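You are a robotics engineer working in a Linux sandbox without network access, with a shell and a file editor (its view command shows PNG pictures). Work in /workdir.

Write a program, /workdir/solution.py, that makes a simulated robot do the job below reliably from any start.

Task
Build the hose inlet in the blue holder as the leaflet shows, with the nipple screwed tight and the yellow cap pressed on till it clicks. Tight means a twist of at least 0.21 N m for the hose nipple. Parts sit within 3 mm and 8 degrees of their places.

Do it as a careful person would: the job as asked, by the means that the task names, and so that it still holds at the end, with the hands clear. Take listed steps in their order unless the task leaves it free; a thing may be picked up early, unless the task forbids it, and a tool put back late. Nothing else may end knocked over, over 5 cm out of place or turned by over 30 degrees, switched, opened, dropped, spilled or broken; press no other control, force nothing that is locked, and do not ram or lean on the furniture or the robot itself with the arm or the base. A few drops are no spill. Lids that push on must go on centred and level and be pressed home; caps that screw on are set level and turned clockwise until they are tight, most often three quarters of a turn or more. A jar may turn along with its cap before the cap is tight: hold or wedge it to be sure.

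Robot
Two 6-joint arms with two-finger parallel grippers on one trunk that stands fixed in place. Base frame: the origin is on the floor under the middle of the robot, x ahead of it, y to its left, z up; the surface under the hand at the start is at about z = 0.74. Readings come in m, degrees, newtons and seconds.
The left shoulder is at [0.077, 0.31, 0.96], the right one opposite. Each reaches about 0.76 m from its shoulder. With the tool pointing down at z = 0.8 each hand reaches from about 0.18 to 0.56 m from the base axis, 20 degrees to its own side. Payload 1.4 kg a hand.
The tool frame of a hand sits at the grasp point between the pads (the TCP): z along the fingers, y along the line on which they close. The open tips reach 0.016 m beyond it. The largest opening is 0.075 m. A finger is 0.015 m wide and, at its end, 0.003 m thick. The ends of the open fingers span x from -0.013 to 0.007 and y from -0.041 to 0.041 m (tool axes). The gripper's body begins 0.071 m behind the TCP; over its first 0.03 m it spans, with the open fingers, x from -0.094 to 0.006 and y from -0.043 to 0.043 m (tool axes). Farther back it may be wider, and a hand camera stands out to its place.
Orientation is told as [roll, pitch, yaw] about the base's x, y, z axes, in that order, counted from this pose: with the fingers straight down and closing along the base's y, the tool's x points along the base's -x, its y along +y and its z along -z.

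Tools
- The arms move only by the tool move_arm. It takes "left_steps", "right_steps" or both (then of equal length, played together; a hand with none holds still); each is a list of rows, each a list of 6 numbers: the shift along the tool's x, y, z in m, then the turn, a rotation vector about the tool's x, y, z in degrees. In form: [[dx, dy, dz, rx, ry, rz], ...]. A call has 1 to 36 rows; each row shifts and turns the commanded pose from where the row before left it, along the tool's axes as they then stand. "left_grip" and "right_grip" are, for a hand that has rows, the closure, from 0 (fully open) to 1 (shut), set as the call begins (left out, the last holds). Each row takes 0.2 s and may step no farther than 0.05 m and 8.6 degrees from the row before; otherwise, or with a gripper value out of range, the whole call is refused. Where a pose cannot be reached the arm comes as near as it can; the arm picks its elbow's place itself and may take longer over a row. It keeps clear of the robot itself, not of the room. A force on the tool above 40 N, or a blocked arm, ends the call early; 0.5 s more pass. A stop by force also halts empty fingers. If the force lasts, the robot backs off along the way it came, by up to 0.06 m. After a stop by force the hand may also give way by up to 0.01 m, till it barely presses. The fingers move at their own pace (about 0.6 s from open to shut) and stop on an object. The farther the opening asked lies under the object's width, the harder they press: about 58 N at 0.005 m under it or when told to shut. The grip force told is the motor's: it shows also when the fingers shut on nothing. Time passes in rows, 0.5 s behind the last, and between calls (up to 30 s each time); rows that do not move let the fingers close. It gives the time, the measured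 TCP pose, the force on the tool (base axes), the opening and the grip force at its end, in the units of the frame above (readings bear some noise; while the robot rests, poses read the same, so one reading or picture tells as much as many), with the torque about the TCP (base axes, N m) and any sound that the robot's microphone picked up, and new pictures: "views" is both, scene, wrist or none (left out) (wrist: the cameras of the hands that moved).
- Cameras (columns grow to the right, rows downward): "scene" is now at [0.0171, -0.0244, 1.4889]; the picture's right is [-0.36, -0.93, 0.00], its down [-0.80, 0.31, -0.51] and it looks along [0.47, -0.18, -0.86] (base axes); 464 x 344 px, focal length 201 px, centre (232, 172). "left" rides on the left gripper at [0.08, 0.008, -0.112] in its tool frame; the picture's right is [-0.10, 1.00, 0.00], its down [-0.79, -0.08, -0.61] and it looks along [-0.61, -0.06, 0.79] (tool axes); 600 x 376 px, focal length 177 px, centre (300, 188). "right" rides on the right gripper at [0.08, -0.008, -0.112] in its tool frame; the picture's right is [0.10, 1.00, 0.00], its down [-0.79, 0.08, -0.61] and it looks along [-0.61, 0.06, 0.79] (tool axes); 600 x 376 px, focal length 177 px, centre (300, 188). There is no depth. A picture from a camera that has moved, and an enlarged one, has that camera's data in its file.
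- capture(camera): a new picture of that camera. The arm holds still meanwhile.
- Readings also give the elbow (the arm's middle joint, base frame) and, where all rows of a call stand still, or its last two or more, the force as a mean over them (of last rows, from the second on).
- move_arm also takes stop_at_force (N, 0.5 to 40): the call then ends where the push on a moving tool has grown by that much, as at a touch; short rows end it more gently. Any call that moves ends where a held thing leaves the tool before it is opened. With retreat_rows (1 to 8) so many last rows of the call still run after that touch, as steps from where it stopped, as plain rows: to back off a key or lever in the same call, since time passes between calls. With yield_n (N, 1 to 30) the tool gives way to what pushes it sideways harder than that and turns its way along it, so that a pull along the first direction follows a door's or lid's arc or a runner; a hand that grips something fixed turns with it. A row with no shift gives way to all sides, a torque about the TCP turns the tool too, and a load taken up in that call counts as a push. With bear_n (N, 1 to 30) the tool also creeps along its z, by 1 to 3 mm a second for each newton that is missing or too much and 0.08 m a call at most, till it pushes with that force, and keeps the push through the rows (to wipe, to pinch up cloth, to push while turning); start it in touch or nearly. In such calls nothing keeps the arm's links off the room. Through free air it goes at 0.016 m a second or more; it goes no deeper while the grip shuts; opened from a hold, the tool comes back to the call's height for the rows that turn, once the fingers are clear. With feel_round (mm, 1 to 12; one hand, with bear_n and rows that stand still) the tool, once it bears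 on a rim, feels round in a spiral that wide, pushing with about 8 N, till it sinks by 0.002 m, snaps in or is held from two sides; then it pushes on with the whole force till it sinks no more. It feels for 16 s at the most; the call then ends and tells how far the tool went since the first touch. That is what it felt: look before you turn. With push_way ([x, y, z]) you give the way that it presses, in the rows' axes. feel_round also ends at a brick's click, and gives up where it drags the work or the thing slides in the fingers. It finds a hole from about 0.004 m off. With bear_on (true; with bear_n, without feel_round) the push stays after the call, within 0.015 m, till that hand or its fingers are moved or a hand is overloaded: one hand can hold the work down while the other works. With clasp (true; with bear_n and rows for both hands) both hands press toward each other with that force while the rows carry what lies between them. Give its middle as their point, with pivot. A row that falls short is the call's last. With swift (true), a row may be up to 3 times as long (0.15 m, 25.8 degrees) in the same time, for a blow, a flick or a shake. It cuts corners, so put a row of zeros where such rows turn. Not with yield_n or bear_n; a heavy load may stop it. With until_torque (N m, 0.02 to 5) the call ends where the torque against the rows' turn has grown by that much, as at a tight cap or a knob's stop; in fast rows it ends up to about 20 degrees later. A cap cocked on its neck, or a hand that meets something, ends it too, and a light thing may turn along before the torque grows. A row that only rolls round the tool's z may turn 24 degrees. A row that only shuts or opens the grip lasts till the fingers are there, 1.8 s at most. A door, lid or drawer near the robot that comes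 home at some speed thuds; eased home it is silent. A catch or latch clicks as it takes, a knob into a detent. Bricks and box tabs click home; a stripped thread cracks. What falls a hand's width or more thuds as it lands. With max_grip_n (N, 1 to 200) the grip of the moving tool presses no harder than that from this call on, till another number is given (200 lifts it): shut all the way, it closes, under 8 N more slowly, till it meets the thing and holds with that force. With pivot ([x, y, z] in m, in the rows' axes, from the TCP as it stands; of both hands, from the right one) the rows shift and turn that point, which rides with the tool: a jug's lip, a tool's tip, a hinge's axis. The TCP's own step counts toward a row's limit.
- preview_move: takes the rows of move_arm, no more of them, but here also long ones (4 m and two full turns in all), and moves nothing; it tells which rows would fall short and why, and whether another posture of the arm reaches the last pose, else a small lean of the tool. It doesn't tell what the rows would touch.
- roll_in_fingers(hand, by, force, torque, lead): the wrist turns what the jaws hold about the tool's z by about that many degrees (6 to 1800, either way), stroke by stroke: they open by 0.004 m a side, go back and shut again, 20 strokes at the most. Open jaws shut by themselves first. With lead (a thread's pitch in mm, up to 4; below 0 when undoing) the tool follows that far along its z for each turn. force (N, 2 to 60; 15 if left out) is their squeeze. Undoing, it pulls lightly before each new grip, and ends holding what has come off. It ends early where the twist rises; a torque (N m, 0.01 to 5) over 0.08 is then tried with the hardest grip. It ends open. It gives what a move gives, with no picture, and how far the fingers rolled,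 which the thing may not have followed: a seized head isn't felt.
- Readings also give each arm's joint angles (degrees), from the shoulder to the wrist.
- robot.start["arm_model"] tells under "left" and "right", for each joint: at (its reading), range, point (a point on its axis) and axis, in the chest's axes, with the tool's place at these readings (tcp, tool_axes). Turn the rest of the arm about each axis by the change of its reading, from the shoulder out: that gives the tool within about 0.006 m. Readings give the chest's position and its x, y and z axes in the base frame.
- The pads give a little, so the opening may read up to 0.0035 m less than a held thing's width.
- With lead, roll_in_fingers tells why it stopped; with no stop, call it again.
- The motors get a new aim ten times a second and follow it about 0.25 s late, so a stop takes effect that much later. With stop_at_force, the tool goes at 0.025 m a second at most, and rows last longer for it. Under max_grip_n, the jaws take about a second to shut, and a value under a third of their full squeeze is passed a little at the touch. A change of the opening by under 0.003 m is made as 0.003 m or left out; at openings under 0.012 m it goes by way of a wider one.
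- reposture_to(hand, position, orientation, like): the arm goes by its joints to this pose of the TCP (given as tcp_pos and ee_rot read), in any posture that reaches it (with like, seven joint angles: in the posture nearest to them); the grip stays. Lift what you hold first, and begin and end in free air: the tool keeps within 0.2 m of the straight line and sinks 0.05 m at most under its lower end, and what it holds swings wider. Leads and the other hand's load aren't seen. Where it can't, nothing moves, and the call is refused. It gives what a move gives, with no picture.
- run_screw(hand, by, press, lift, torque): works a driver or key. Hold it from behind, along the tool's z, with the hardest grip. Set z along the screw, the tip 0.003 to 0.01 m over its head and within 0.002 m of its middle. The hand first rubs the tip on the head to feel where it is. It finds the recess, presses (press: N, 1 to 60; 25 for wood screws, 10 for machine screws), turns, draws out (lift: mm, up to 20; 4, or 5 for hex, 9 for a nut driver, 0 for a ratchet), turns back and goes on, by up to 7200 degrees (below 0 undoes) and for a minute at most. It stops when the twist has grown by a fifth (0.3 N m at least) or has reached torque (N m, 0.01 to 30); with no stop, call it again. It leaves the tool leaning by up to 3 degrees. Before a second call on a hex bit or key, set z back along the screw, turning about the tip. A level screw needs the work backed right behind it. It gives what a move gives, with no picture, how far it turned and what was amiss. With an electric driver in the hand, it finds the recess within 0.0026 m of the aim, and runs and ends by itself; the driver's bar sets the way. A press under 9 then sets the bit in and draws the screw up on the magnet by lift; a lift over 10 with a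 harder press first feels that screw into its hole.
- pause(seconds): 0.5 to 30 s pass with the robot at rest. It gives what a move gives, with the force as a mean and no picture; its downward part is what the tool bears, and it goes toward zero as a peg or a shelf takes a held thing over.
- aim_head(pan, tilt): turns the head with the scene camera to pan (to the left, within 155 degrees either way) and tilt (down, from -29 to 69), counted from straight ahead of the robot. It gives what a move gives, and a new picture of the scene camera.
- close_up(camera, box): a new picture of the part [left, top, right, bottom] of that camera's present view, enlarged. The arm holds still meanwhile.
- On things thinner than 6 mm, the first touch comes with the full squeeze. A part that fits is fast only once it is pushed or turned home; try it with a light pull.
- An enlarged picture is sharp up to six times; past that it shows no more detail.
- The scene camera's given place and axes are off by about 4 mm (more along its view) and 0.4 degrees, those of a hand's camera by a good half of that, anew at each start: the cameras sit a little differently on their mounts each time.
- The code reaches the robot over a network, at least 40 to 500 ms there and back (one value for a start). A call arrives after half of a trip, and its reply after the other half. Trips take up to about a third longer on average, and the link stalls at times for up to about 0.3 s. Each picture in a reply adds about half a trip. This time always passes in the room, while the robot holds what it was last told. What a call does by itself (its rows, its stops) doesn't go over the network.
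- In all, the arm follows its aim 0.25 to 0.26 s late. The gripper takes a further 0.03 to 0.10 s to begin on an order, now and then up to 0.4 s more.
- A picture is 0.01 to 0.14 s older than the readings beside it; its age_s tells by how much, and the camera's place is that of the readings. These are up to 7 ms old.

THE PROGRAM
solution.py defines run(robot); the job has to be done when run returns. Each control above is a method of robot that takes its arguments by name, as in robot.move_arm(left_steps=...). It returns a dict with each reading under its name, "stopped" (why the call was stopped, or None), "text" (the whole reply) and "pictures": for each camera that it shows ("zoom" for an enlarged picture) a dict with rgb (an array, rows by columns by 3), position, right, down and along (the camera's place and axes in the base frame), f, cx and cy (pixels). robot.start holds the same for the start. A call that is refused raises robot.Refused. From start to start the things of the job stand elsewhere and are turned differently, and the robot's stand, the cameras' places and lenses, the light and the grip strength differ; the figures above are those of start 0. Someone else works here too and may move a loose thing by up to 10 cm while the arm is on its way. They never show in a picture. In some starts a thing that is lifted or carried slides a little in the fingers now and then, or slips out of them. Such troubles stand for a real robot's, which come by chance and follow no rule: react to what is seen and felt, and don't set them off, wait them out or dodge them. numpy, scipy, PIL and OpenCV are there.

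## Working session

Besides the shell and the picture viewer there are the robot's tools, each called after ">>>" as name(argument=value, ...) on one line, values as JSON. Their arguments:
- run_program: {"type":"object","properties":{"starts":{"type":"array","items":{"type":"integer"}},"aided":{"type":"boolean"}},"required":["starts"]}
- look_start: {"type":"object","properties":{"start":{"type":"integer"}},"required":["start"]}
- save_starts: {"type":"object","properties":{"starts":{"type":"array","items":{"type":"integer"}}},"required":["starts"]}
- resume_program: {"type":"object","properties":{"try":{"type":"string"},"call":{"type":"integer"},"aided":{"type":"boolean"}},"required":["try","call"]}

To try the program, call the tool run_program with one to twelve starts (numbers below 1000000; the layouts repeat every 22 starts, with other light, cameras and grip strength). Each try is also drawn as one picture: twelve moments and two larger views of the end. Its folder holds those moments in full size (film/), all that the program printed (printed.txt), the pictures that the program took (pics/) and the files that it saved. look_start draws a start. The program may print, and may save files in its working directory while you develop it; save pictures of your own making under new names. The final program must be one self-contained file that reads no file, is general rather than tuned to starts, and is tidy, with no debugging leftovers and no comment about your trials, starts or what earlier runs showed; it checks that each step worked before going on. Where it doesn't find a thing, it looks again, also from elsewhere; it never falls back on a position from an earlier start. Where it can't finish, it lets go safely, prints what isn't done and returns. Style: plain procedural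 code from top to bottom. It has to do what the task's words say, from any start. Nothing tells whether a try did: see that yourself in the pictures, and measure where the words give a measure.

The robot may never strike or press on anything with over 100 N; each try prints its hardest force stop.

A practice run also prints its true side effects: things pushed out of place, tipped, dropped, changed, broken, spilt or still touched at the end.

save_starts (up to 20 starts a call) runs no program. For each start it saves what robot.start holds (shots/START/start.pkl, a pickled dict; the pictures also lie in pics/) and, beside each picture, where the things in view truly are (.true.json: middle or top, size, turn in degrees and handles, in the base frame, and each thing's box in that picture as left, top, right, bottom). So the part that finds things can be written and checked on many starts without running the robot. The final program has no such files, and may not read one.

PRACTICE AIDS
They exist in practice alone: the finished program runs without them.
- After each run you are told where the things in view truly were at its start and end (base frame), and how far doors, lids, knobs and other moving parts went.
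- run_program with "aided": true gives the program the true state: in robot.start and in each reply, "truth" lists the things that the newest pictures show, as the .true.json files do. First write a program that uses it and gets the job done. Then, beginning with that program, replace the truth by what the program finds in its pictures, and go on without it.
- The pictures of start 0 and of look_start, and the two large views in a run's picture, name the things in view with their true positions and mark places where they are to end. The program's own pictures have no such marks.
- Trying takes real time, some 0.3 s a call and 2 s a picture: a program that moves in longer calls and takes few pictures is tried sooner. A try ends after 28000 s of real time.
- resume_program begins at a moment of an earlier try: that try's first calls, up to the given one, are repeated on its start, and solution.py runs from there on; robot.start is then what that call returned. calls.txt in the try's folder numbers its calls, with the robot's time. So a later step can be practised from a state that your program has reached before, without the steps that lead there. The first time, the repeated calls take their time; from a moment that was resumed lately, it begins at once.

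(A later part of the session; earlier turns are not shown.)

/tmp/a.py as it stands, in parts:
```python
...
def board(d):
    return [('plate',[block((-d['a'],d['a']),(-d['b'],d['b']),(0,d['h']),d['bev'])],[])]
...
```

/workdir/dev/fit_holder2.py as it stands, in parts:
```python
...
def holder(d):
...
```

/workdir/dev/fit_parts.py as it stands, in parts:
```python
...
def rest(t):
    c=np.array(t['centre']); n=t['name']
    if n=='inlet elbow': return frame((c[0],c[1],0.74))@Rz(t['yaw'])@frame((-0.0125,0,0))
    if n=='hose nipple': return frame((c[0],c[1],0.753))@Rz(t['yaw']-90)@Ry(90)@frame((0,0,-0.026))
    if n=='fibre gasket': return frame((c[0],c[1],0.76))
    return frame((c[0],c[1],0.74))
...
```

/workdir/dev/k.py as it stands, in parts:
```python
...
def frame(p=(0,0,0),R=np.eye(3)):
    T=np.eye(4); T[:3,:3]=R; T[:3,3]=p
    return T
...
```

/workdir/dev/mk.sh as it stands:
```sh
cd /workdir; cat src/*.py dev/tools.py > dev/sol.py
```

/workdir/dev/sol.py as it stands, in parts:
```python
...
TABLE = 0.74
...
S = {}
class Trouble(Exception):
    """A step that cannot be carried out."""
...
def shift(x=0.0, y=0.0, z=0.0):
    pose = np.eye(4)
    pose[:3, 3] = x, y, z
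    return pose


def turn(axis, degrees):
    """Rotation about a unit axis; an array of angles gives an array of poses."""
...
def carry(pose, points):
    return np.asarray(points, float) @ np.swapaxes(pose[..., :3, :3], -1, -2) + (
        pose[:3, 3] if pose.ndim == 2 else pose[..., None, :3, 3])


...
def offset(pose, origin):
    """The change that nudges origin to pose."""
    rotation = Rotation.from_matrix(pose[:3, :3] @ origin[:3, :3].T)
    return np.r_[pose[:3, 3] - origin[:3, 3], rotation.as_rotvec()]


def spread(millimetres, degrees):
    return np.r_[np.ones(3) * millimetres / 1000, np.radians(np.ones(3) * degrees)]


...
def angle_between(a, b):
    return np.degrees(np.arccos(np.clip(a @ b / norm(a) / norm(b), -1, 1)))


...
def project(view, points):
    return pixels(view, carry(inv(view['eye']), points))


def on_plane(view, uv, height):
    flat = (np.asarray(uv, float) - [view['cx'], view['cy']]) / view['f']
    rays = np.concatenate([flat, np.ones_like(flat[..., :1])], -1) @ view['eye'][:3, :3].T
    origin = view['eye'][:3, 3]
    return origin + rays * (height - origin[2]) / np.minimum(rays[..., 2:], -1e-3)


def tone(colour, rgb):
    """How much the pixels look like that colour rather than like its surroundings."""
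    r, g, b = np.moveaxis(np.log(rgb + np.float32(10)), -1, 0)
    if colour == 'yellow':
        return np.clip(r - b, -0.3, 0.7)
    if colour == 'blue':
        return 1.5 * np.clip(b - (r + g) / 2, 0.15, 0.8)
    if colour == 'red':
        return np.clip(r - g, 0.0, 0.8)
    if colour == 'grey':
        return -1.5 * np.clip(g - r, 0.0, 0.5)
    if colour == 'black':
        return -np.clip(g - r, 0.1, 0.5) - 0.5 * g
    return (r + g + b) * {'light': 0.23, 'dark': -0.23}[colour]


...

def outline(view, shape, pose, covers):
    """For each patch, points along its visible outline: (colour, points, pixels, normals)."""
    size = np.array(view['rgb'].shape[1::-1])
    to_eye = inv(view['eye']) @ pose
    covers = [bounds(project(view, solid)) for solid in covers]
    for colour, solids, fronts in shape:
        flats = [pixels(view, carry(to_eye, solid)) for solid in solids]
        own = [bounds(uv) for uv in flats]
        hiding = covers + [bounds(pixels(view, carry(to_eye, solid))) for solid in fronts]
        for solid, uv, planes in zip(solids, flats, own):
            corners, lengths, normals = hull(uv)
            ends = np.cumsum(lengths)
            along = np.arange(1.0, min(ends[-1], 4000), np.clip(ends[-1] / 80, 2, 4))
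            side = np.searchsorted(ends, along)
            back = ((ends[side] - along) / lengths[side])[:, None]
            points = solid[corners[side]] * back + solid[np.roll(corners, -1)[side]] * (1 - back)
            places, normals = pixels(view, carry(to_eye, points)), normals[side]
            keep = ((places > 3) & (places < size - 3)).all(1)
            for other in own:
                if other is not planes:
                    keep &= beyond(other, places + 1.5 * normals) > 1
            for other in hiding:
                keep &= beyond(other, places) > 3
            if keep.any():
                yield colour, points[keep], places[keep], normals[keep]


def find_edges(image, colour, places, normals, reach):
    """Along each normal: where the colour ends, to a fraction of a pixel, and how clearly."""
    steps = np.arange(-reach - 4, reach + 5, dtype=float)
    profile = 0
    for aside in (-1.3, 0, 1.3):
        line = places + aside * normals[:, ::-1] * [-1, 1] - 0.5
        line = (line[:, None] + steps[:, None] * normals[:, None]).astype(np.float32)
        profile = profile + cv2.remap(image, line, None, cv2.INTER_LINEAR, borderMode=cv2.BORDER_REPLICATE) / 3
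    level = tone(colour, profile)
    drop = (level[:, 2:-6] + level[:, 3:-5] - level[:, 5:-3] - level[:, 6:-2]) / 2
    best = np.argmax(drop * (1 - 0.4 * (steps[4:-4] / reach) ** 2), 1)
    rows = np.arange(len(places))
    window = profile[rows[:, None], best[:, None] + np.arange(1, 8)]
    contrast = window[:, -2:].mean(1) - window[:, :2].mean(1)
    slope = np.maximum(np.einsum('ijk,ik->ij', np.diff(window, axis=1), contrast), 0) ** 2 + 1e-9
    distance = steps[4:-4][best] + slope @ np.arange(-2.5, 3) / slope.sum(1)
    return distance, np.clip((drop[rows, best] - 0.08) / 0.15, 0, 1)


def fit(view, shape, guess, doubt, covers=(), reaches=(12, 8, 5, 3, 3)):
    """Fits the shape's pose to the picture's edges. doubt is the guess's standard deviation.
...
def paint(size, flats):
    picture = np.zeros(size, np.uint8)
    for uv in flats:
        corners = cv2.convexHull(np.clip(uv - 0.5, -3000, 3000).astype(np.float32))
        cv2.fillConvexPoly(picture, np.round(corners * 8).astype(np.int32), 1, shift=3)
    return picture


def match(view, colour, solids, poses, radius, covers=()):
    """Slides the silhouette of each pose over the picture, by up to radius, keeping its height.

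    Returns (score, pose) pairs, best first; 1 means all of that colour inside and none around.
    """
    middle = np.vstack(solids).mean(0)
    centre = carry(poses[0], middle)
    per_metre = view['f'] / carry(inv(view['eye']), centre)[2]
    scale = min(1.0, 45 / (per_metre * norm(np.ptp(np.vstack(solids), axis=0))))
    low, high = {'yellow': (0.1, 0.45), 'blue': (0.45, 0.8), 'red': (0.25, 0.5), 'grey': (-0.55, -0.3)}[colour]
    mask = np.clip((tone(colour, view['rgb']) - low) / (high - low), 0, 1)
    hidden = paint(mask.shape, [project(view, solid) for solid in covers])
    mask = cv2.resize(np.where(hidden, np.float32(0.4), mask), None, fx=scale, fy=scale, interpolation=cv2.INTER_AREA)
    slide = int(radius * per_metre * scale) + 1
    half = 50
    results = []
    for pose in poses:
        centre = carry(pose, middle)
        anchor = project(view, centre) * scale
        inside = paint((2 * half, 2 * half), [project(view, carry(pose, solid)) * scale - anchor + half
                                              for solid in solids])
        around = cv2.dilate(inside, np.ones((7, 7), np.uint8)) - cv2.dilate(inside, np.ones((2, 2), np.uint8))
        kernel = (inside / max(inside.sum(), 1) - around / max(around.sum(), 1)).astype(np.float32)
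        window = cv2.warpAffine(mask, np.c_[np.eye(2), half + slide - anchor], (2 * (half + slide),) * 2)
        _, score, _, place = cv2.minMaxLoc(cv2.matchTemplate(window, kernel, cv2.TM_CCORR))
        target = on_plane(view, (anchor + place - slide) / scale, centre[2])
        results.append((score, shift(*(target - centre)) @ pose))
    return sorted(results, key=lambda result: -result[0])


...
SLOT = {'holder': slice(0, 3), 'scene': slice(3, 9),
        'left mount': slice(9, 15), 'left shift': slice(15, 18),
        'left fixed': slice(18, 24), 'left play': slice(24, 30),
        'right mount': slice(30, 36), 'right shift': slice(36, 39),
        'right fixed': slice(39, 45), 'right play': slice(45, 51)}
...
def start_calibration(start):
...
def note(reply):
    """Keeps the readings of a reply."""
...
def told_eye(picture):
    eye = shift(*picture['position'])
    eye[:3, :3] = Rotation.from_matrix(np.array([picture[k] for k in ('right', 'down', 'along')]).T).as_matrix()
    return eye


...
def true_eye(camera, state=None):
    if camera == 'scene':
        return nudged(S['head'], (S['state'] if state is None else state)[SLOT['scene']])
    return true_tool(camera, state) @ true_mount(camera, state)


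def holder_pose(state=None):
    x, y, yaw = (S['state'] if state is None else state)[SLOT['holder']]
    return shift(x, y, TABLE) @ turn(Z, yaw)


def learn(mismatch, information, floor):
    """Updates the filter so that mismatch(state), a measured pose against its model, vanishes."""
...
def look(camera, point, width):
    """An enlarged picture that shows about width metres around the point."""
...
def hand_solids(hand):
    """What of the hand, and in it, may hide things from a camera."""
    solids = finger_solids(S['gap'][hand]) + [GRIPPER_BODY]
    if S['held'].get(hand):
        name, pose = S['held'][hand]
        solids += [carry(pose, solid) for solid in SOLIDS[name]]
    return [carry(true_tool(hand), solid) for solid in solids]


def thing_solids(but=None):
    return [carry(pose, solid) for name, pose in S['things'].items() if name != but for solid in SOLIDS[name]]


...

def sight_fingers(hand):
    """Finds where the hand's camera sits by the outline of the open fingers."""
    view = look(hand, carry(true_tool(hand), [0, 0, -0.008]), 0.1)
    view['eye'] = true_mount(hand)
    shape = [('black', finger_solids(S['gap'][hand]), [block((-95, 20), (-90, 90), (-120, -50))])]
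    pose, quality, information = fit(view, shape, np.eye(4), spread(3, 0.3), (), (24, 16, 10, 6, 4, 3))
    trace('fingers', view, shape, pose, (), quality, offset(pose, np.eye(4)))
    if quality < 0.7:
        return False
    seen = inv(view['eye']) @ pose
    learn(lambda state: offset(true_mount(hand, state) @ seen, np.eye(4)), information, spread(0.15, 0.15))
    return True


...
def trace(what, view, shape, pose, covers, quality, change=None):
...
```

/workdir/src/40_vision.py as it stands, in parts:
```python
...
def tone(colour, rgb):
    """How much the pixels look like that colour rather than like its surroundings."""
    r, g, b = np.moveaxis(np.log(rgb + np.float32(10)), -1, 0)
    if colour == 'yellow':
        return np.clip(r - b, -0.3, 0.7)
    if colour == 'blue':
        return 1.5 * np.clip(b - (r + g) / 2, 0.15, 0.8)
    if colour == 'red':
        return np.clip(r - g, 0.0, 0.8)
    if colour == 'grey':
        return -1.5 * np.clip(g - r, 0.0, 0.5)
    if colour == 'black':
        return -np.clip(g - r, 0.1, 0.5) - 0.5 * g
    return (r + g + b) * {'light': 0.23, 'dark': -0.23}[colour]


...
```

View /tmp/m3.png

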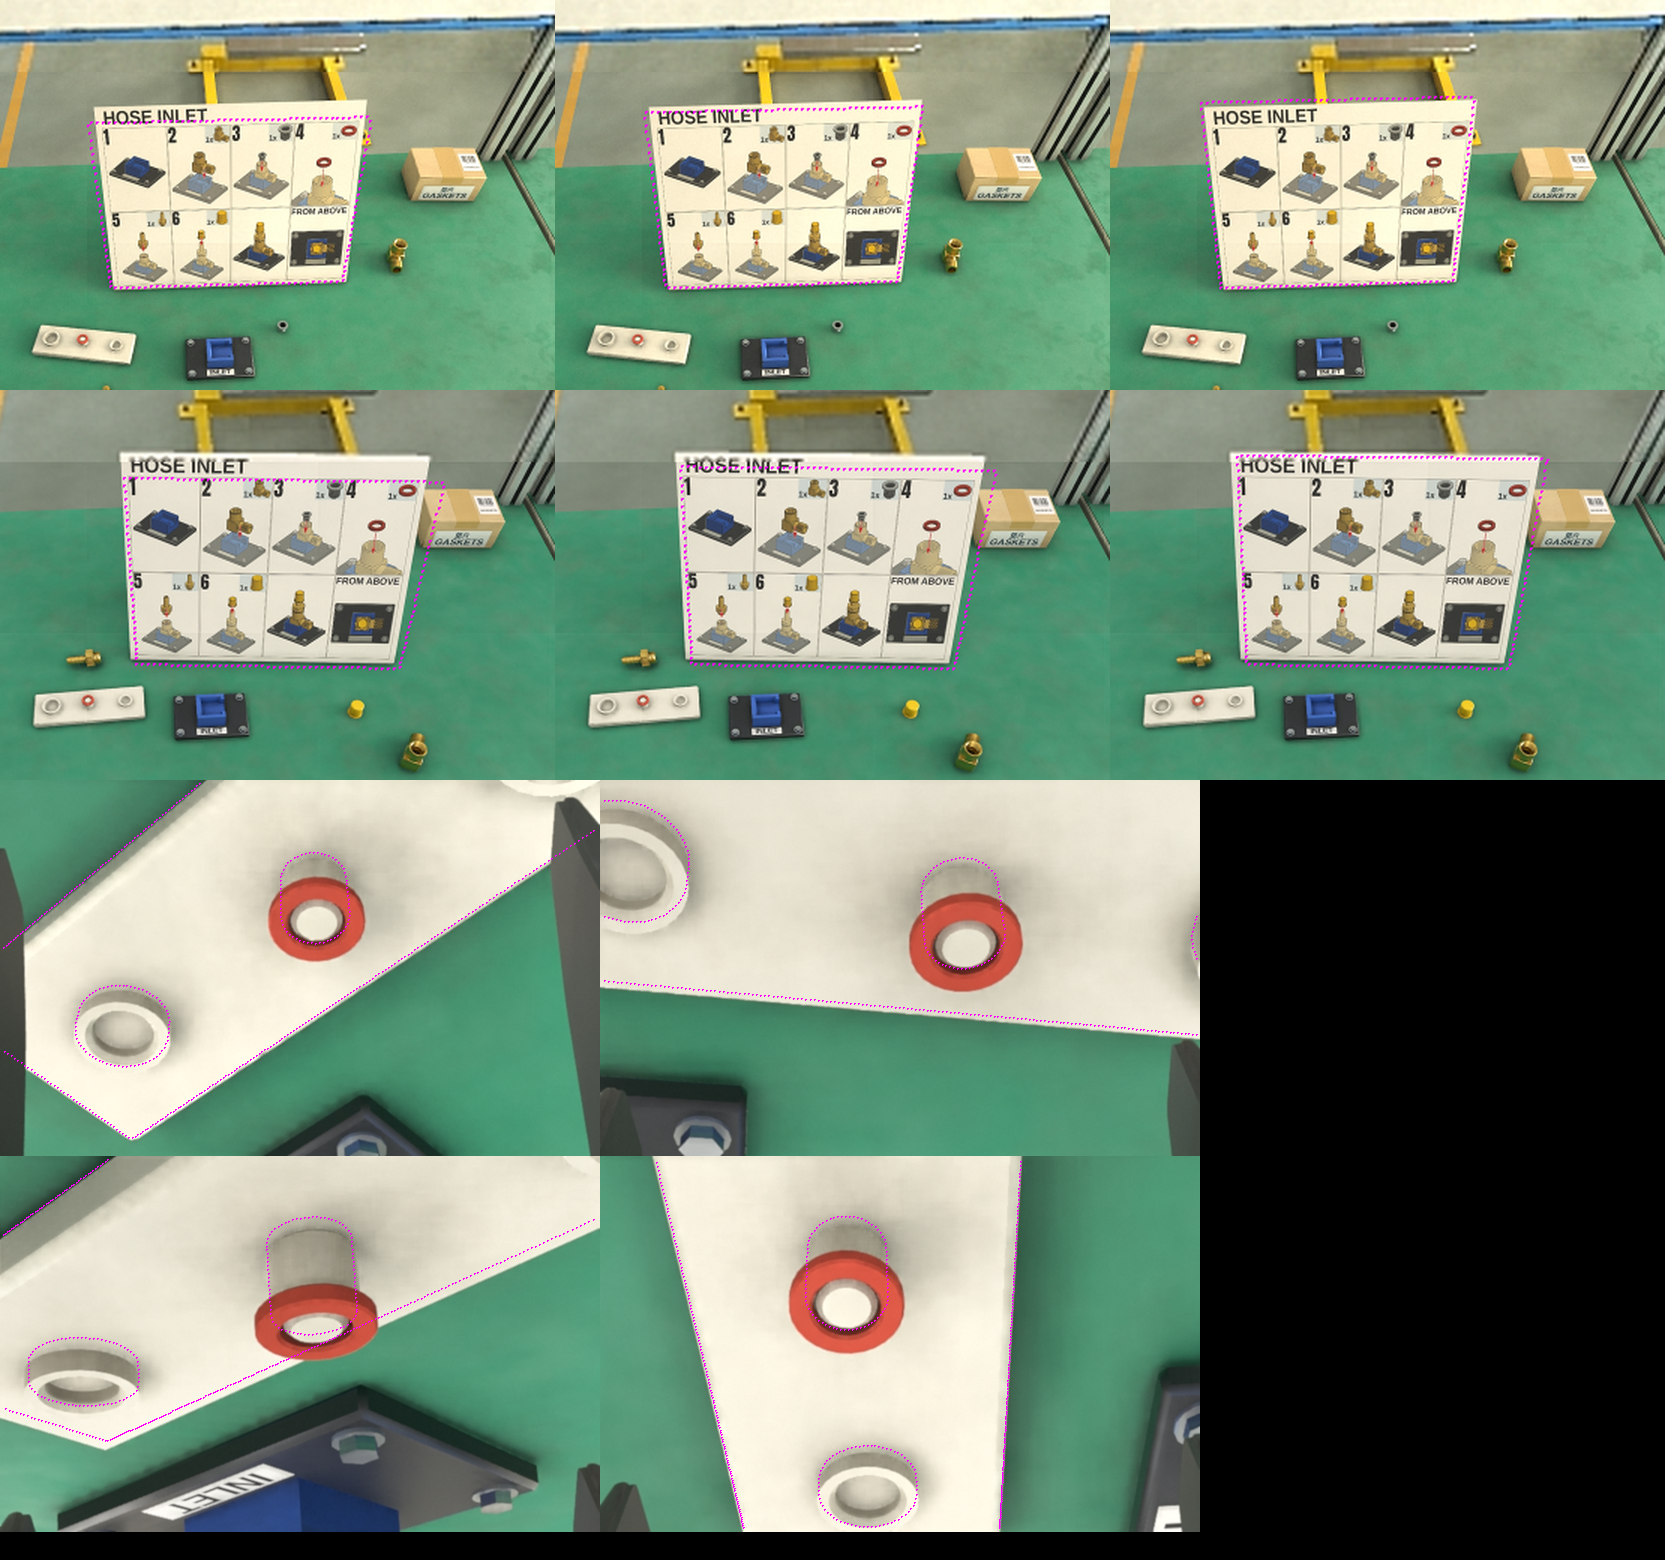

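```bash
cd /workdir; cat > src/30_shapes.py <<'E'
# ---------------------------------------------------------------- shapes
# A solid is convex and given by its corners. A shape is a list of patches:
# (colour, solids whose common outline shows that colour, solids that may hide it).
# A part's frame lies in the middle of its foot, with z up as the part sits in the inlet.

def turned(*profile, sides=36):
    angles = np.radians(np.arange(sides) * 360 / sides + 30)
    return np.vstack([np.c_[r * np.cos(angles), r * np.sin(angles), np.full(sides, z)]
                      for r, z in profile]) / 1000


def block(x, y, z, bevel=0.0):
    low, high = np.array([x, y, z], float).T
    signs = np.array([[i, j, k] for i in (-1, 1) for j in (-1, 1) for k in (-1, 1)])
    halves = [(high - low) / 2 - bevel * (1 - axis) for axis in np.eye(3)[:3 if bevel else 1]]
    return np.vstack([(low + high) / 2 + signs * half for half in halves]) / 1000


def finger_solids(gap):
    """Both fingers in the tool's frame."""
    solids = []
    for side in (-1, 1):
        rings = [np.array([[x, side * (y + 500 * gap), z] for x, y in (
            (front, inner), (front, outer), (back, inner), (back, inner + 1.5))]) / 1000
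            for z, back, front, inner, outer in FINGER]
        solids += [np.vstack(pair) for pair in zip(rings, rings[1:])]
    return solids


# Sections of a finger: z, x of its back and its front, y of its inner and its outer face.
FINGER = np.array([(14.7, -4.1, 5.9, 0.0, 2.78), (10.7, -10.0, 5.9, 0.05, 3.57),
                   (-11.55, -28.6, 5.75, 0.66, 7.61), (-26.3, -42.0, 6.1, 1.76, 13.32),
                   (-51.3, -61.2, 6.0, 2.06, 23.95), (-71.0, -90.0, 6.0, 2.5, 27.0)])
GRIPPER_BODY = block((-94, 8), (-55, 55), (-110, -64))

NEST = block((-20.63, 20.63), (-20.63, 20.63), (8, 32.08))
BOLT_PLACES = [np.array([x, y, 0]) / 1000 for x in (-46, 46) for y in (-29, 29)]
BOLTS = [turned((4.6, 8.9), (4.6, 12.3), sides=6) + place for place in BOLT_PLACES]
ALONG_OUTLET = shift(z=0.013) @ turn(Y, 90)

SOLIDS = {
    'holder': [block((-54.91, 54.91), (-37.84, 37.84), (0, 8)), NEST] + BOLTS,
    'leaflet': [np.array([[x, y, z] for x in (-210, 210) for y, z in ((0, 0), (150, 265), (193, 0))]) / 1000],
    'board': [block((-82.5, 82.5), (-28, 28), (0, 10), 1), turned((6.5, 10), (6.5, 20))]
    + [turned((13.5, 10), (13.5, 14.5)) + [x, 0, 0] for x in (-0.055, 0.055)],
    'elbow': [block((-13, 13), (-13, 13), (0, 24), 1.5), turned((12.48, 23), (12.48, 41.05), (11.53, 42)),
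              carry(ALONG_OUTLET, turned((9.17, 12), (9.17, 22))),
              carry(ALONG_OUTLET, turned((9.1, 21.6), (10.07, 22.6), (10.07, 37.4)))],
    'strainer': [turned((5.6, 0), (6.2, 1.2), (6.2, 12.7)), turned((9, 12.7), (9, 13.7))],
    'gasket': [turned((9, 0), (9, 2.4))],
    'nipple': [turned((7.65, 0), (9.57, 1.9), (9.57, 11)),
               np.vstack([turned((15, 11.7), (15, 20.8), sides=6), turned((12.95, 10.5), (12.95, 22), sides=24)]),
               turned((6.33, 21), (6.33, 46.5), (5.2, 52))],
    'cap': [turned((10.9, 0), (10.9, 2.1)), turned((9.58, 2.1), (9.36, 20), (8.35, 21))]}

SHAPES = {
    'holder': [('grey', [block((-54.91, 54.91), (-37.84, 37.84), (4.76, 8), 1.53)], [NEST] + BOLTS),
               ('blue', [NEST], []),
               ('light', [block((-22.15, 22.15), (-34.63, -23.37), (8.35, 8.36))], [NEST])]
    + [('light', [turned((6.02, 8.89), sides=24) + place], [NEST, bolt]) for place, bolt in zip(BOLT_PLACES, BOLTS)],
    'leaflet': [('white', [SOLIDS['leaflet'][0][[0, 1, 3, 4]]], [])],
    'board': [('white', SOLIDS['board'][:1], [])],
    'elbow': [('yellow', SOLIDS['elbow'], [])],
    'strainer': [('grey', SOLIDS['strainer'], []), ('dark', [turned((5.27, 13.7))], []),
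                 ('any', [turned((9, 13.7))], [])],
    'gasket': [('red', SOLIDS['gasket'], [])],
    'nipple': [('yellow', SOLIDS['nipple'], [])],
    'cap': [('yellow', SOLIDS['cap'], [])]}

# The ways in which a thing can rest on a level surface; the first is upright.
LEANS = {'board': [np.eye(4)],
         'elbow': [np.eye(4), turn(X, 90), turn(X, -90), turn(Y, -90)],
         'strainer': [np.eye(4), turn(Y, 180), turn(Y, 76.5)],
         'gasket': [np.eye(4)],
         'nipple': [np.eye(4), turn(Y, 90), turn(Y, 104)],
         'cap': [np.eye(4), turn(Y, 180), turn(Y, 94.5)]}


def middle(name):
    corners = np.vstack(SOLIDS[name])
    return (corners.min(0) + corners.max(0)) / 2


def solids_at(name, pose):
    return [carry(pose, solid) for solid in SOLIDS[name]]


def resting(name, lean, place, yaws):
    """Poses of a thing that rests in that way with its middle above the place."""
    x, y, _ = carry(lean, middle(name))
    return shift(*place) @ turn(Z, yaws) @ shift(-x, -y, -np.vstack(solids_at(name, lean))[:, 2].min()) @ lean


def yaws_of(name, lean, step=15):
    """The turns about the vertical that can be told apart."""
    if name in ('elbow', 'board') or abs(lean[2, 2]) < 0.9:
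        return np.arange(0, 180 if name == 'board' else 360, step)
    return np.arange(0, 60 if name == 'nipple' else 1, step)


E
python3 - <<'E'
s=open('/workdir/src/40_vision.py').read()
s=s.replace("""    if colour == 'black':
""","""    if colour == 'white':
        return np.minimum(r, b)
    if colour == 'black':
""")
s=s.replace("""    for colour, solids, fronts in shape:
        flats =""","""    for colour, solids, fronts in shape:
        if faces_away(view, solids, pose):
            continue
        flats =""")
s=s.replace('''def outline(view''','''def faces_away(view, solids, pose):
    """A flat patch shows only from above."""
    heights = solids[0][:, 2]
    return np.ptp(heights) < 1e-4 and carry(inv(pose), view['eye'][:3, 3])[2] < heights[0] + 0.015


def outline(view''')
s=s.replace("""    level = tone(colour, profile)
    drop = (level[:, 2:-6] + level[:, 3:-5] - level[:, 5:-3] - level[:, 6:-2]) / 2
""","""    level = np.log(profile + 10) if colour == 'any' else tone(colour, profile)
    drop = (level[:, 2:-6] + level[:, 3:-5] - level[:, 5:-3] - level[:, 6:-2]) / 2
    if colour == 'any':
        drop = np.minimum(abs(drop).max(2), 0.3)
""")
a=s.index("def match(")
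s=s[:a]+'''def colour_mask(view, colour, covers):
    """1 where the picture has the colour, 0 where it has not, and between them where it is covered."""
    low, high = {'yellow': (0.1, 0.45), 'blue': (0.45, 0.8), 'red': (0.25, 0.5), 'grey': (-0.55, -0.3),
                 'white': (0.6, 0.9), 'dark': (0.4, 0.7)}[colour]
    level = tone(colour, view['rgb'])
    if colour in ('white', 'dark'):
        level -= np.median(level[tone('grey', view['rgb']) <= np.percentile(tone('grey', view['rgb']), 20)])
    mask = np.clip((level - low) / (high - low), 0, 1)
    return np.where(paint(mask.shape, [project(view, solid) for solid in covers]), np.float32(0.4), mask)


def match(view, mask, solids, poses, radius, level=True):
    """Slides the silhouette of each pose over the mask by up to radius, keeping its height or its distance.

    Returns (score, pose) pairs, best first; 1 means all of that colour inside and none around.
    """
    corners = np.vstack(solids)
    depth = carry(inv(view['eye']) @ poses[0], corners.mean(0))[2]
    scale = min(1.0, 45 * depth / (view['f'] * norm(np.ptp(corners, axis=0))))
    mask = cv2.resize(mask, None, fx=scale, fy=scale, interpolation=cv2.INTER_AREA)
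    slide, half = int(min(radius * view['f'] / depth, 600) * scale) + 1, 50
    results = []
    for pose in poses:
        centre = carry(pose, corners.mean(0))
        anchor = project(view, centre) * scale
        inside = paint((2 * half, 2 * half), [project(view, carry(pose, solid)) * scale - anchor + half
                                              for solid in solids])
        around = cv2.dilate(inside, np.ones((7, 7), np.uint8)) - cv2.dilate(inside, np.ones((3, 3), np.uint8))
        kernel = (inside / max(inside.sum(), 1) - around / max(around.sum(), 1)).astype(np.float32)
        window = cv2.warpAffine(mask, np.c_[np.eye(2), half + slide - anchor], (2 * (half + slide),) * 2)
        _, score, _, place = cv2.minMaxLoc(cv2.matchTemplate(window, kernel, cv2.TM_CCORR))
        uv = (anchor + place - slide) / scale
        if level:
            move = on_plane(view, uv, centre[2]) - centre
        else:
            move = view['eye'][:3, :2] @ (uv - anchor / scale) * depth / view['f']
        results.append((score, shift(*move) @ pose))
    return sorted(results, key=lambda result: -result[0])


'''
open('/workdir/src/40_vision.py','w').write(s)

s=open('/workdir/src/50_calibration.py').read()
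s=s.replace("solids += [carry(pose, solid) for solid in SOLIDS[name]]","solids += solids_at(name, pose)")
a=s.index("def thing_solids"); b=s.index("def sight_fingers")
s=s[:a]+'''def everything():
    """The poses of all things that are known and not in a hand."""
    built = {name: holder_pose() @ pose for name, pose in S['built'].items()}
    return {'holder': holder_pose(), **built, **S['things']}


def covers_for(view, name, point):
    """The solids that may hide a thing at this point from the camera, or blur its outline."""
    covers = [] if view['camera'] == 'scene' else hand_solids(view['camera'])
    eye = view['eye'][:3, 3]
    sight = np.r_[point[:2] - eye[:2], 0]
    for other, pose in everything().items():
        alike = SHAPES[other][0][0] == SHAPES[name][0][0]
        for solid in solids_at(other, pose) if other != name else []:
            in_front = (solid.mean(0) - point) @ sight < 0 and solid[:, 2].max() > point[2] - 0.003
            if (alike or in_front) and carry(inv(view['eye']), solid)[:, 2].min() > 0.02:
                covers.append(solid)
    return covers


def sight_holder(camera, rough=False):
    """Corrects the calibration by a picture of the holder; tells whether it was seen."""
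    guess = holder_pose()
    view = look(camera, carry(guess, [0, 0, 0.015]), 0.17 if rough else 0.125)
    covers = [] if camera == 'scene' else hand_solids(camera)
    covers += [solid for name, pose in S['built'].items() for solid in solids_at(name, guess @ pose)]
    if rough:
        guess = match(view, colour_mask(view, 'blue', covers), [NEST], [guess], 0.05)[0][1]
    reaches = (24, 16, 10, 6, 4, 3) if rough else (12, 8, 5, 3, 3)
    pose, quality, information = fit(view, SHAPES['holder'], guess, spread(10, 5), covers, reaches)
    trace('holder', view, SHAPES['holder'], pose, covers, quality, offset(pose, holder_pose()))
    if quality < 0.6:
        return False
    seen = inv(view['eye']) @ pose
    learn(lambda state: offset(true_eye(camera, state) @ seen, holder_pose(state)), information, spread(0.1, 0.06))
    return True


'''+s[b:]
open('/workdir/src/50_calibration.py','w').write(s)
E
cat > src/55_finding.py <<'E'
# ---------------------------------------------------------------- finding things

def on_bench(points):
    return (abs(points[..., 0] - 0.52) < 0.36) & (abs(points[..., 1] + 0.03) < 0.6)


def supports(view, name, uv):
    """The places on which a thing seen at this pixel may rest: the bench, the holder or the board."""
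    tops = [('holder', 0.008, 0.055, 0.038), ('holder', 0.032, 0.02, 0.02), ('board', 0.01, 0.083, 0.028)]
    if name == 'gasket':
        tops.append(('board', 0.02, 0.005, 0.005))
    known = everything()
    places, bench = [], True
    for other, height, length, width in tops:
        if other in known and name != 'board':
            x, y, _ = on_plane(view, uv, TABLE + height + min(middle(name)[2], 0.013))
            inset = ([length, width] - abs(carry(inv(known[other]), [x, y, TABLE])[:2])).min()
            bench &= inset < 0.012
            places = [(x, y, TABLE + height)] + places if inset > -0.002 else places
    x, y, _ = on_plane(view, uv, TABLE + min(middle(name)[2], 0.013))
    return places[:1] + [(x, y, TABLE)] * int(bench)


def doubt_of(name, pose):
    """How far a resting thing may be from its guess; one that lies may also lean on something."""
    lean = 6 if abs(pose[2, 2]) < 0.9 and name != 'elbow' else 0.7
    return np.r_[0.01, 0.01, 0.003, np.radians([lean, lean, 12])]


def find(view, name):
    """Searches the whole picture for a thing at rest. Returns (quality, pose)."""
    size = np.array(view['rgb'].shape[1::-1])
    known = [solid for other, pose in everything().items() if other != name for solid in solids_at(other, pose)
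             if other == 'leaflet' or SHAPES[other][0][0] == SHAPES[name][0][0]]
    best = 0.0, None
    for colour, solids, _ in SHAPES[name][:2]:
        covers = known + ([] if view['camera'] == 'scene' else hand_solids(view['camera']))
        if colour == 'grey':
            covers = covers + [solid for other, pose in everything().items() if other != name
                               for solid in solids_at(other, pose)]
        covers = [solid for solid in covers if carry(inv(view['eye']), solid)[:, 2].min() > 0.02]
        mask = colour_mask(view, colour, covers)
        _, _, boxes, centres = cv2.connectedComponentsWithStats((mask > 0.5).astype(np.uint8))
        span = np.ptp(np.vstack(solids), axis=0)
        guesses = []
        for (_, _, width, height, area), uv in zip(boxes[1:], centres[1:]):
            point = on_plane(view, uv, TABLE + 0.01)
            pixel = carry(inv(view['eye']), point)[2] / view['f']
            if not on_bench(point) or not 0.12 < area * pixel ** 2 / (span[1] * span.max()) < 6:
                continue
            poses = [pose for place in supports(view, name, uv) for lean in LEANS[name]
                     for pose in resting(name, lean, place, yaws_of(name, lean))
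                     if not faces_away(view, solids, pose)]
            if poses:
                guesses += match(view, mask, solids, poses, 0.008 + 0.3 * max(width, height) * pixel)[:4]
        for score, guess in sorted(guesses, key=lambda result: -result[0])[:6]:
            uv = project(view, np.vstack(solids_at(name, guess)))
            if score > 0.35 and uv.min() > 0 and (uv < size).all():
                hiding = covers_for(view, name, carry(guess, middle(name)))
                pose, quality, _ = fit(view, SHAPES[name], guess, doubt_of(name, guess), hiding, (6, 4, 3, 3))
                best = max(best, (0.6 * quality + 0.4 * score, pose), key=lambda result: result[0])
    return best


def find_fixtures():
    """Turns the head to the bench and finds the leaflet and the holder."""
    for pan, tilt in ((-3, 58), (-20, 50), (15, 50)):
        picture = note(S['robot'].aim_head(pan=pan, tilt=tilt))['pictures']['scene']
        S['lens']['scene'], S['head'] = picture, told_eye(picture)
        view = look('scene', np.array([0.65, -0.05, 0.8]), 0.9)
        mask = colour_mask(view, 'white', [])
        place = 0.68, -0.05, TABLE
        for radius in (0.3, 0.06):
            poses = shift(*place) @ turn(Z, np.arange(-125, -54, 5))
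            score, pose = match(view, mask, SHAPES['leaflet'][0][1], poses, radius)[0]
            place = pose[:3, 3]
        doubt = np.r_[0.02, 0.02, 0.001, np.radians([0.5, 0.5, 5])]
        S['things']['leaflet'], quality, _ = fit(view, SHAPES['leaflet'], pose, doubt)
        trace('leaflet', view, SHAPES['leaflet'], S['things']['leaflet'], (), quality)
        mask = colour_mask(view, 'blue', solids_at('leaflet', S['things']['leaflet']))
        pose = match(view, mask, [NEST], [shift(0.5, -0.05, TABLE) @ turn(Z, -90)], 0.4)[0][1]
        S['state'][SLOT['holder']] = pose[0, 3], pose[1, 3], -90
        if score > 0.3 and sight_holder('scene', rough=True):
            return
    raise Trouble('the holder and the leaflet were not found')


def survey(names):
    """Looks for the things with the head's camera, first where they were last seen, then all over the bench."""
    last = [carry(S['things'].pop(name), middle(name)) for name in names if name in S['things']]
    grid = [np.array([x, y, TABLE]) for x in (0.56, 0.38, 0.74, 0.22) for y in (-0.05, 0.19, -0.29, 0.43, -0.53)]
    grid.sort(key=lambda point: norm((point[:2] - [0.47, -0.05]) * [2, 1]))
    best = {name: (0.0, None) for name in names}
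    seen = []
    for point in last + grid:
        wanted = [name for name in names if name not in S['things']]
        if not wanted:
            break
        if any(norm(point - other) < 0.07 for other in seen):
            continue
        seen.append(point)
        view = look('scene', point, 0.2)
        for name in wanted:
            best[name] = max(best[name], find(view, name), key=lambda result: result[0])
            if best[name][0] > 0.72:
                S['things'][name] = best[name][1]
                trace(name, view, SHAPES[name], best[name][1], (), best[name][0])
    S['things'].update({name: pose for name, (quality, pose) in best.items() if quality > 0.5})


E
cat > dev/fake.py <<'E'
import sys; sys.path.insert(0,'dev')
from sol import *
import sol
class Fake:
    def __init__(s,n):
        s.D=pickle.load(open(f'dev/mosaic/{n}.pkl','rb')); s.start=s.D['start']; s.n=0
    def aim_head(s,**k): return s.D['reply']
    def close_up(s,camera,box):
        s.n+=1
        p=s.D['pic']; x0,y0,x1,y1=box; k=min(464/(x1-x0),344/(y1-y0))
        crop=s.D['M'][6*y0:6*y1,6*x0:6*x1]
        rgb=cv2.resize(crop,None,fx=k/6,fy=k/6,interpolation=cv2.INTER_AREA)
        return {'pictures':{'zoom':dict(p,rgb=rgb,f=p['f']*k,cx=(p['cx']-x0)*k,cy=(p['cy']-y0)*k)}}
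NAMES={'board':'inlet parts board','elbow':'inlet elbow','nipple':'hose nipple','cap':'dust cap','gasket':'fibre gasket','strainer':'mesh strainer'}
def setup(n):
    r=Fake(n); S.clear(); S.update(robot=r,held={},things={},built={},lens=dict(r.start['pictures'])); start_calibration(r.start)
    return r
if __name__=='__main__':
    import os; os.makedirs('/tmp/fk',exist_ok=True)
    out={}
    for n in map(int,sys.argv[1:]) if len(sys.argv)>1 else range(20):
        r=setup(n); Q={}
        def tr(what,view,shape,pose,covers,q,change=None):
            Q[what]=q; img=view['rgb'].copy()
            for _,_,pl,_ in outline(view,shape,pose,covers):
                for u,v in pl: img[int(v),int(u)]=(255,0,255)
            cv2.imwrite(f'/tmp/fk/{n}_{what}.png',img[...,::-1])
        sol.trace=tr
        t=time.process_time(); find_fixtures(); survey(list(NAMES))
        line=f"{n:2d} pics {r.n} cpu {time.process_time()-t:.1f} leaf {Q['leaflet']:.2f} H {Q['holder']:.2f} {S['state'][:3].round(3)}"
        for k,v in NAMES.items():
            if k not in S['things']: line+=f' | {k} MISSING'; continue
            P=S['things'][k]; e=norm(carry(P,middle(k))-r.D['truth'][v]['centre'])*1000 if v in r.D['truth'] else -1
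            line+=f" | {k[:3]} {Q.get(k,0):.2f} {e:.0f}mm {angle_between(P[:3,2],Z):.0f}"
        print(line); out[n]=dict(things=dict(S['things']),state=S['state'].copy())
    if len(out)==20: pickle.dump(out,open('dev/layouts.pkl','wb'))
E
sh dev/mk.sh; python3 dev/fake.py
```

```text
 0 pics 22 cpu 1.4 leaf 1.00 H 0.85 [  0.503  -0.057 -89.713] | board MISSING | elb 0.88 9mm 0 | nip 0.79 8mm 89 | cap 0.99 8mm 0 | gas 0.87 23mm 0 | str 0.93 9mm 0
 1 pics 5 cpu 0.9 leaf 0.72 H 0.86 [  0.448   0.002 -89.719] | boa 0.91 7mm 1 | elb 0.86 3mm 0 | nip 0.87 4mm 90 | cap 0.99 2mm 0 | gas 0.86 3mm 0 | str 0.95 3mm 0
 2 pics 22 cpu 1.6 leaf 1.00 H 0.96 [  0.448  -0.002 -90.247] | boa 0.00 38mm 1 | elb 0.89 3mm 0 | nip 0.85 3mm 90 | cap 0.98 3mm 0 | gas 0.87 20mm 0 | str 0.98 4mm 0
 3 pics 22 cpu 2.0 leaf 1.00 H 0.86 [  0.559  -0.098 -89.86 ] | board MISSING | elb 0.92 9mm 0 | nip 0.87 15mm 107 | cap 0.99 10mm 0 | gas 0.87 28mm 0 | str 0.96 10mm 0
 4 pics 22 cpu 1.5 leaf 1.00 H 0.96 [  0.447   0.055 -90.138] | board MISSING | elb 0.90 6mm 0 | nip 0.91 6mm 90 | cap 0.99 6mm 0 | gas 0.88 26mm 0 | str 0.94 5mm 0
 5 pics 22 cpu 1.1 leaf 1.00 H 0.96 [  0.506   0.004 -90.045] | board MISSING | elb 0.93 7mm 0 | nip 0.86 8mm 90 | cap 0.99 7mm 0 | gas 0.88 28mm 0 | str 0.94 7mm 0
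 6 pics 8 cpu 1.6 leaf 1.00 H 0.83 [  0.448  -0.056 -89.943] | boa 0.86 7mm 1 | elb 0.92 8mm 0 | nip 0.89 6mm 90 | cap 0.98 6mm 0 | gas 0.87 6mm 0 | str 0.95 7mm 0
 7 pics 7 cpu 1.1 leaf 1.00 H 0.88 [  0.505  -0.043 -89.516] | boa 0.89 9mm 1 | elb 0.86 8mm 0 | nip 0.75 9mm 88 | cap 0.99 8mm 0 | gas 0.86 8mm 0 | str 0.93 7mm 0
 8 pics 7 cpu 1.3 leaf 0.79 H 0.82 [  0.502  -0.05  -89.901] | boa 0.84 6mm 1 | elb 0.86 4mm 0 | nip 0.87 2mm 89 | cap 1.00 2mm 0 | gas 0.87 25mm 0 | str 0.93 2mm 0
 9 pics 22 cpu 1.7 leaf 0.78 H 0.97 [  0.494  -0.04  -89.563] | board MISSING | elb 0.88 10mm 0 | nip 0.82 12mm 90 | cap 0.99 11mm 0 | gas 0.87 23mm 0 | str 0.90 14mm 0
10 pics 6 cpu 1.3 leaf 1.00 H 0.85 [  0.461  -0.152 -89.586] | boa 0.92 13mm 1 | elb 0.85 12mm 0 | nip 0.76 12mm 92 | cap 0.98 13mm 0 | gas 0.84 11mm 0 | str 0.93 10mm 0
11 pics 6 cpu 1.0 leaf 1.00 H 0.91 [  0.502  -0.101 -89.482] | boa 0.90 4mm 1 | elb 0.91 2mm 0 | nip 0.90 1mm 88 | cap 0.99 4mm 0 | gas 0.85 2mm 0 | str 0.96 4mm 0
12 pics 6 cpu 1.7 leaf 0.93 H 0.81 [  0.463  -0.152 -89.838] | boa 0.88 13mm 1 | elb 0.91 12mm 0 | nip 0.84 13mm 90 | cap 0.99 13mm 0 | gas 0.88 12mm 0 | str 0.91 14mm 0
13 pics 7 cpu 1.2 leaf 1.00 H 0.84 [  0.45   -0.053 -89.859] | boa 0.91 4mm 1 | elb 0.91 3mm 0 | nip 0.84 4mm 101 | cap 0.99 4mm 0 | gas 0.89 23mm 0 | str 0.95 3mm 0
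14 pics 10 cpu 1.3 leaf 0.64 H 0.96 [  0.457   0.05  -89.966] | boa 0.86 9mm 0 | elb 0.95 6mm 0 | nip 0.91 7mm 105 | cap 0.99 7mm 0 | gas 0.88 6mm 0 | str 0.94 7mm 0
15 pics 22 cpu 1.5 leaf 1.00 H 0.95 [  0.452   0.051 -89.907] | board MISSING | elb 0.83 2mm 0 | nip 0.84 4mm 90 | cap 0.99 2mm 0 | gas 0.87 23mm 0 | str 0.95 4mm 0
16 pics 22 cpu 1.9 leaf 0.98 H 0.83 [  0.45   -0.15  -89.377] | board MISSING | elb 0.90 1mm 0 | nip 0.86 1mm 90 | cap 0.99 3mm 0 | gas 0.86 22mm 0 | str 0.95 2mm 0
17 pics 22 cpu 2.3 leaf 0.99 H 0.81 [  0.5    -0.152 -89.685] | boa 0.89 3mm 1 | elb 0.90 2mm 0 | nip 0.83 2mm 92 | cap 0.99 3mm 0 | gas 0.85 1mm 0 | str 0.00 18mm 76
18 pics 22 cpu 1.3 leaf 1.00 H 0.78 [  0.542  -0.095 -89.25 ] | board MISSING | elb 0.88 9mm 0 | nip 0.88 11mm 88 | cap 0.99 7mm 0 | gas 0.88 21mm 0 | str 0.92 8mm 0
19 pics 22 cpu 1.3 leaf 0.78 H 0.92 [  0.46   -0.107 -89.727] | board MISSING | elb 0.91 16mm 0 | nip 0.87 11mm 90 | cap 0.98 13mm 0 | gas 0.88 30mm 0 | str 0.95 12mm 0
```

```bash
cd /workdir; python3 - <<'E'
s=open('/workdir/src/40_vision.py').read()
s=s.replace("""    return (r + g + b) * {'light': 0.23, 'dark': -0.23}[colour]""","""    if colour == 'dark':
        return -0.7 * np.maximum(r, np.maximum(g, b))
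    return 0.23 * (r + g + b)""")
s=s.replace("'dark': (0.4, 0.7)","'dark': (0.5, 0.8)")
open('/workdir/src/40_vision.py','w').write(s)
s=open('/workdir/src/55_finding.py').read()
s=s.replace("def survey(names):","def survey(names, width=0.2):")
s=s.replace("view = look('scene', point, 0.2)","view = look('scene', point, width)")
open('/workdir/src/55_finding.py','w').write(s)
s=open('/workdir/dev/fake.py').read()
s=s.replace("survey(list(NAMES))","survey(['board'],0.55); survey(list(NAMES)[1:])")
open('/workdir/dev/fake.py','w').write(s)
E
sh dev/mk.sh; python3 dev/fake.py
```

```text
 0 pics 6 cpu 1.1 leaf 1.00 H 0.85 [  0.503  -0.057 -89.713] | boa 0.88 9mm 0 | elb 0.88 9mm 0 | nip 0.79 8mm 89 | cap 0.99 8mm 0 | gas 0.86 7mm 0 | str 0.93 9mm 0
 1 pics 6 cpu 0.9 leaf 0.72 H 0.86 [  0.448   0.002 -89.719] | boa 0.90 4mm 0 | elb 0.86 3mm 0 | nip 0.87 4mm 90 | cap 0.99 2mm 0 | gas 0.86 3mm 0 | str 0.95 3mm 0
 2 pics 8 cpu 1.5 leaf 1.00 H 0.96 [  0.448  -0.002 -90.247] | boa 0.90 4mm 0 | elb 0.89 3mm 0 | nip 0.85 3mm 90 | cap 0.98 3mm 0 | gas 0.86 2mm 0 | str 0.98 4mm 0
 3 pics 7 cpu 1.8 leaf 1.00 H 0.86 [  0.559  -0.098 -89.86 ] | boa 0.88 12mm 0 | elb 0.92 9mm 0 | nip 0.91 14mm 106 | cap 0.99 10mm 0 | gas 0.86 8mm 0 | str 0.96 10mm 0
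 4 pics 10 cpu 1.3 leaf 1.00 H 0.96 [  0.447   0.055 -90.138] | boa 0.91 7mm 0 | elb 0.90 6mm 0 | nip 0.91 6mm 90 | cap 0.99 6mm 0 | gas 0.86 6mm 0 | str 0.94 5mm 0
 5 pics 8 cpu 1.0 leaf 1.00 H 0.96 [  0.506   0.004 -90.045] | boa 0.90 11mm 0 | elb 0.93 7mm 0 | nip 0.86 8mm 90 | cap 0.99 7mm 0 | gas 0.88 8mm 0 | str 0.94 7mm 0
 6 pics 9 cpu 1.6 leaf 1.00 H 0.83 [  0.448  -0.056 -89.943] | boa 0.78 6mm 0 | elb 0.92 8mm 0 | nip 0.89 6mm 90 | cap 0.98 6mm 0 | gas 0.87 6mm 0 | str 0.95 7mm 0
 7 pics 8 cpu 1.0 leaf 1.00 H 0.88 [  0.505  -0.043 -89.516] | boa 0.86 10mm 0 | elb 0.86 8mm 0 | nip 0.75 9mm 88 | cap 0.99 8mm 0 | gas 0.86 8mm 0 | str 0.93 7mm 0
 8 pics 5 cpu 1.3 leaf 0.79 H 0.82 [  0.502  -0.05  -89.901] | boa 0.88 5mm 0 | elb 0.86 4mm 0 | nip 0.87 2mm 89 | cap 1.00 2mm 0 | gas 0.86 2mm 0 | str 0.93 2mm 0
 9 pics 9 cpu 1.8 leaf 0.78 H 0.97 [  0.494  -0.04  -89.563] | boa 0.92 12mm 0 | elb 0.88 10mm 0 | nip 0.82 12mm 90 | cap 0.99 11mm 0 | gas 0.86 12mm 0 | str 0.90 14mm 0
10 pics 7 cpu 1.3 leaf 1.00 H 0.85 [  0.461  -0.152 -89.586] | boa 0.92 14mm 0 | elb 0.85 12mm 0 | nip 0.76 12mm 92 | cap 0.98 13mm 0 | gas 0.84 11mm 0 | str 0.93 10mm 0
11 pics 7 cpu 0.9 leaf 1.00 H 0.91 [  0.502  -0.101 -89.482] | boa 0.91 5mm 0 | elb 0.91 2mm 0 | nip 0.90 1mm 88 | cap 0.99 4mm 0 | gas 0.85 2mm 0 | str 0.96 4mm 0
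12 pics 7 cpu 1.5 leaf 0.93 H 0.81 [  0.463  -0.152 -89.838] | boa 0.87 14mm 0 | elb 0.91 12mm 0 | nip 0.84 13mm 90 | cap 0.99 13mm 0 | gas 0.88 12mm 0 | str 0.91 14mm 0
13 pics 6 cpu 1.0 leaf 1.00 H 0.84 [  0.45   -0.053 -89.859] | boa 0.90 4mm 0 | elb 0.91 3mm 0 | nip 0.84 4mm 101 | cap 0.99 4mm 0 | gas 0.88 2mm 0 | str 0.95 3mm 0
14 pics 13 cpu 1.3 leaf 0.64 H 0.96 [  0.457   0.05  -89.966] | boa 0.85 10mm 0 | elb 0.95 6mm 0 | nip 0.91 7mm 105 | cap 0.99 7mm 0 | gas 0.88 6mm 0 | str 0.94 7mm 0
15 pics 9 cpu 1.3 leaf 1.00 H 0.95 [  0.452   0.051 -89.907] | boa 0.91 5mm 0 | elb 0.83 2mm 0 | nip 0.84 4mm 90 | cap 0.99 2mm 0 | gas 0.86 2mm 0 | str 0.95 4mm 0
16 pics 7 cpu 1.7 leaf 0.98 H 0.83 [  0.45   -0.15  -89.377] | boa 0.91 3mm 0 | elb 0.90 1mm 0 | nip 0.86 1mm 90 | cap 0.99 3mm 0 | gas 0.85 2mm 0 | str 0.95 2mm 0
17 pics 23 cpu 1.9 leaf 0.99 H 0.81 [  0.5    -0.152 -89.685] | boa 0.87 3mm 0 | elb 0.90 2mm 0 | nip 0.83 2mm 92 | cap 0.99 3mm 0 | gas 0.85 1mm 0 | str 0.00 18mm 76
18 pics 9 cpu 1.1 leaf 1.00 H 0.78 [  0.542  -0.095 -89.25 ] | boa 0.89 10mm 0 | elb 0.88 9mm 0 | nip 0.88 11mm 88 | cap 0.99 7mm 0 | gas 0.86 11mm 0 | str 0.92 8mm 0
19 pics 13 cpu 1.1 leaf 0.78 H 0.92 [  0.46   -0.107 -89.727] | boa 0.88 -1mm 0 | elb 0.91 16mm 0 | nip 0.87 11mm 90 | cap 0.98 13mm 0 | gas 0.87 11mm 0 | str 0.95 12mm 0
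```

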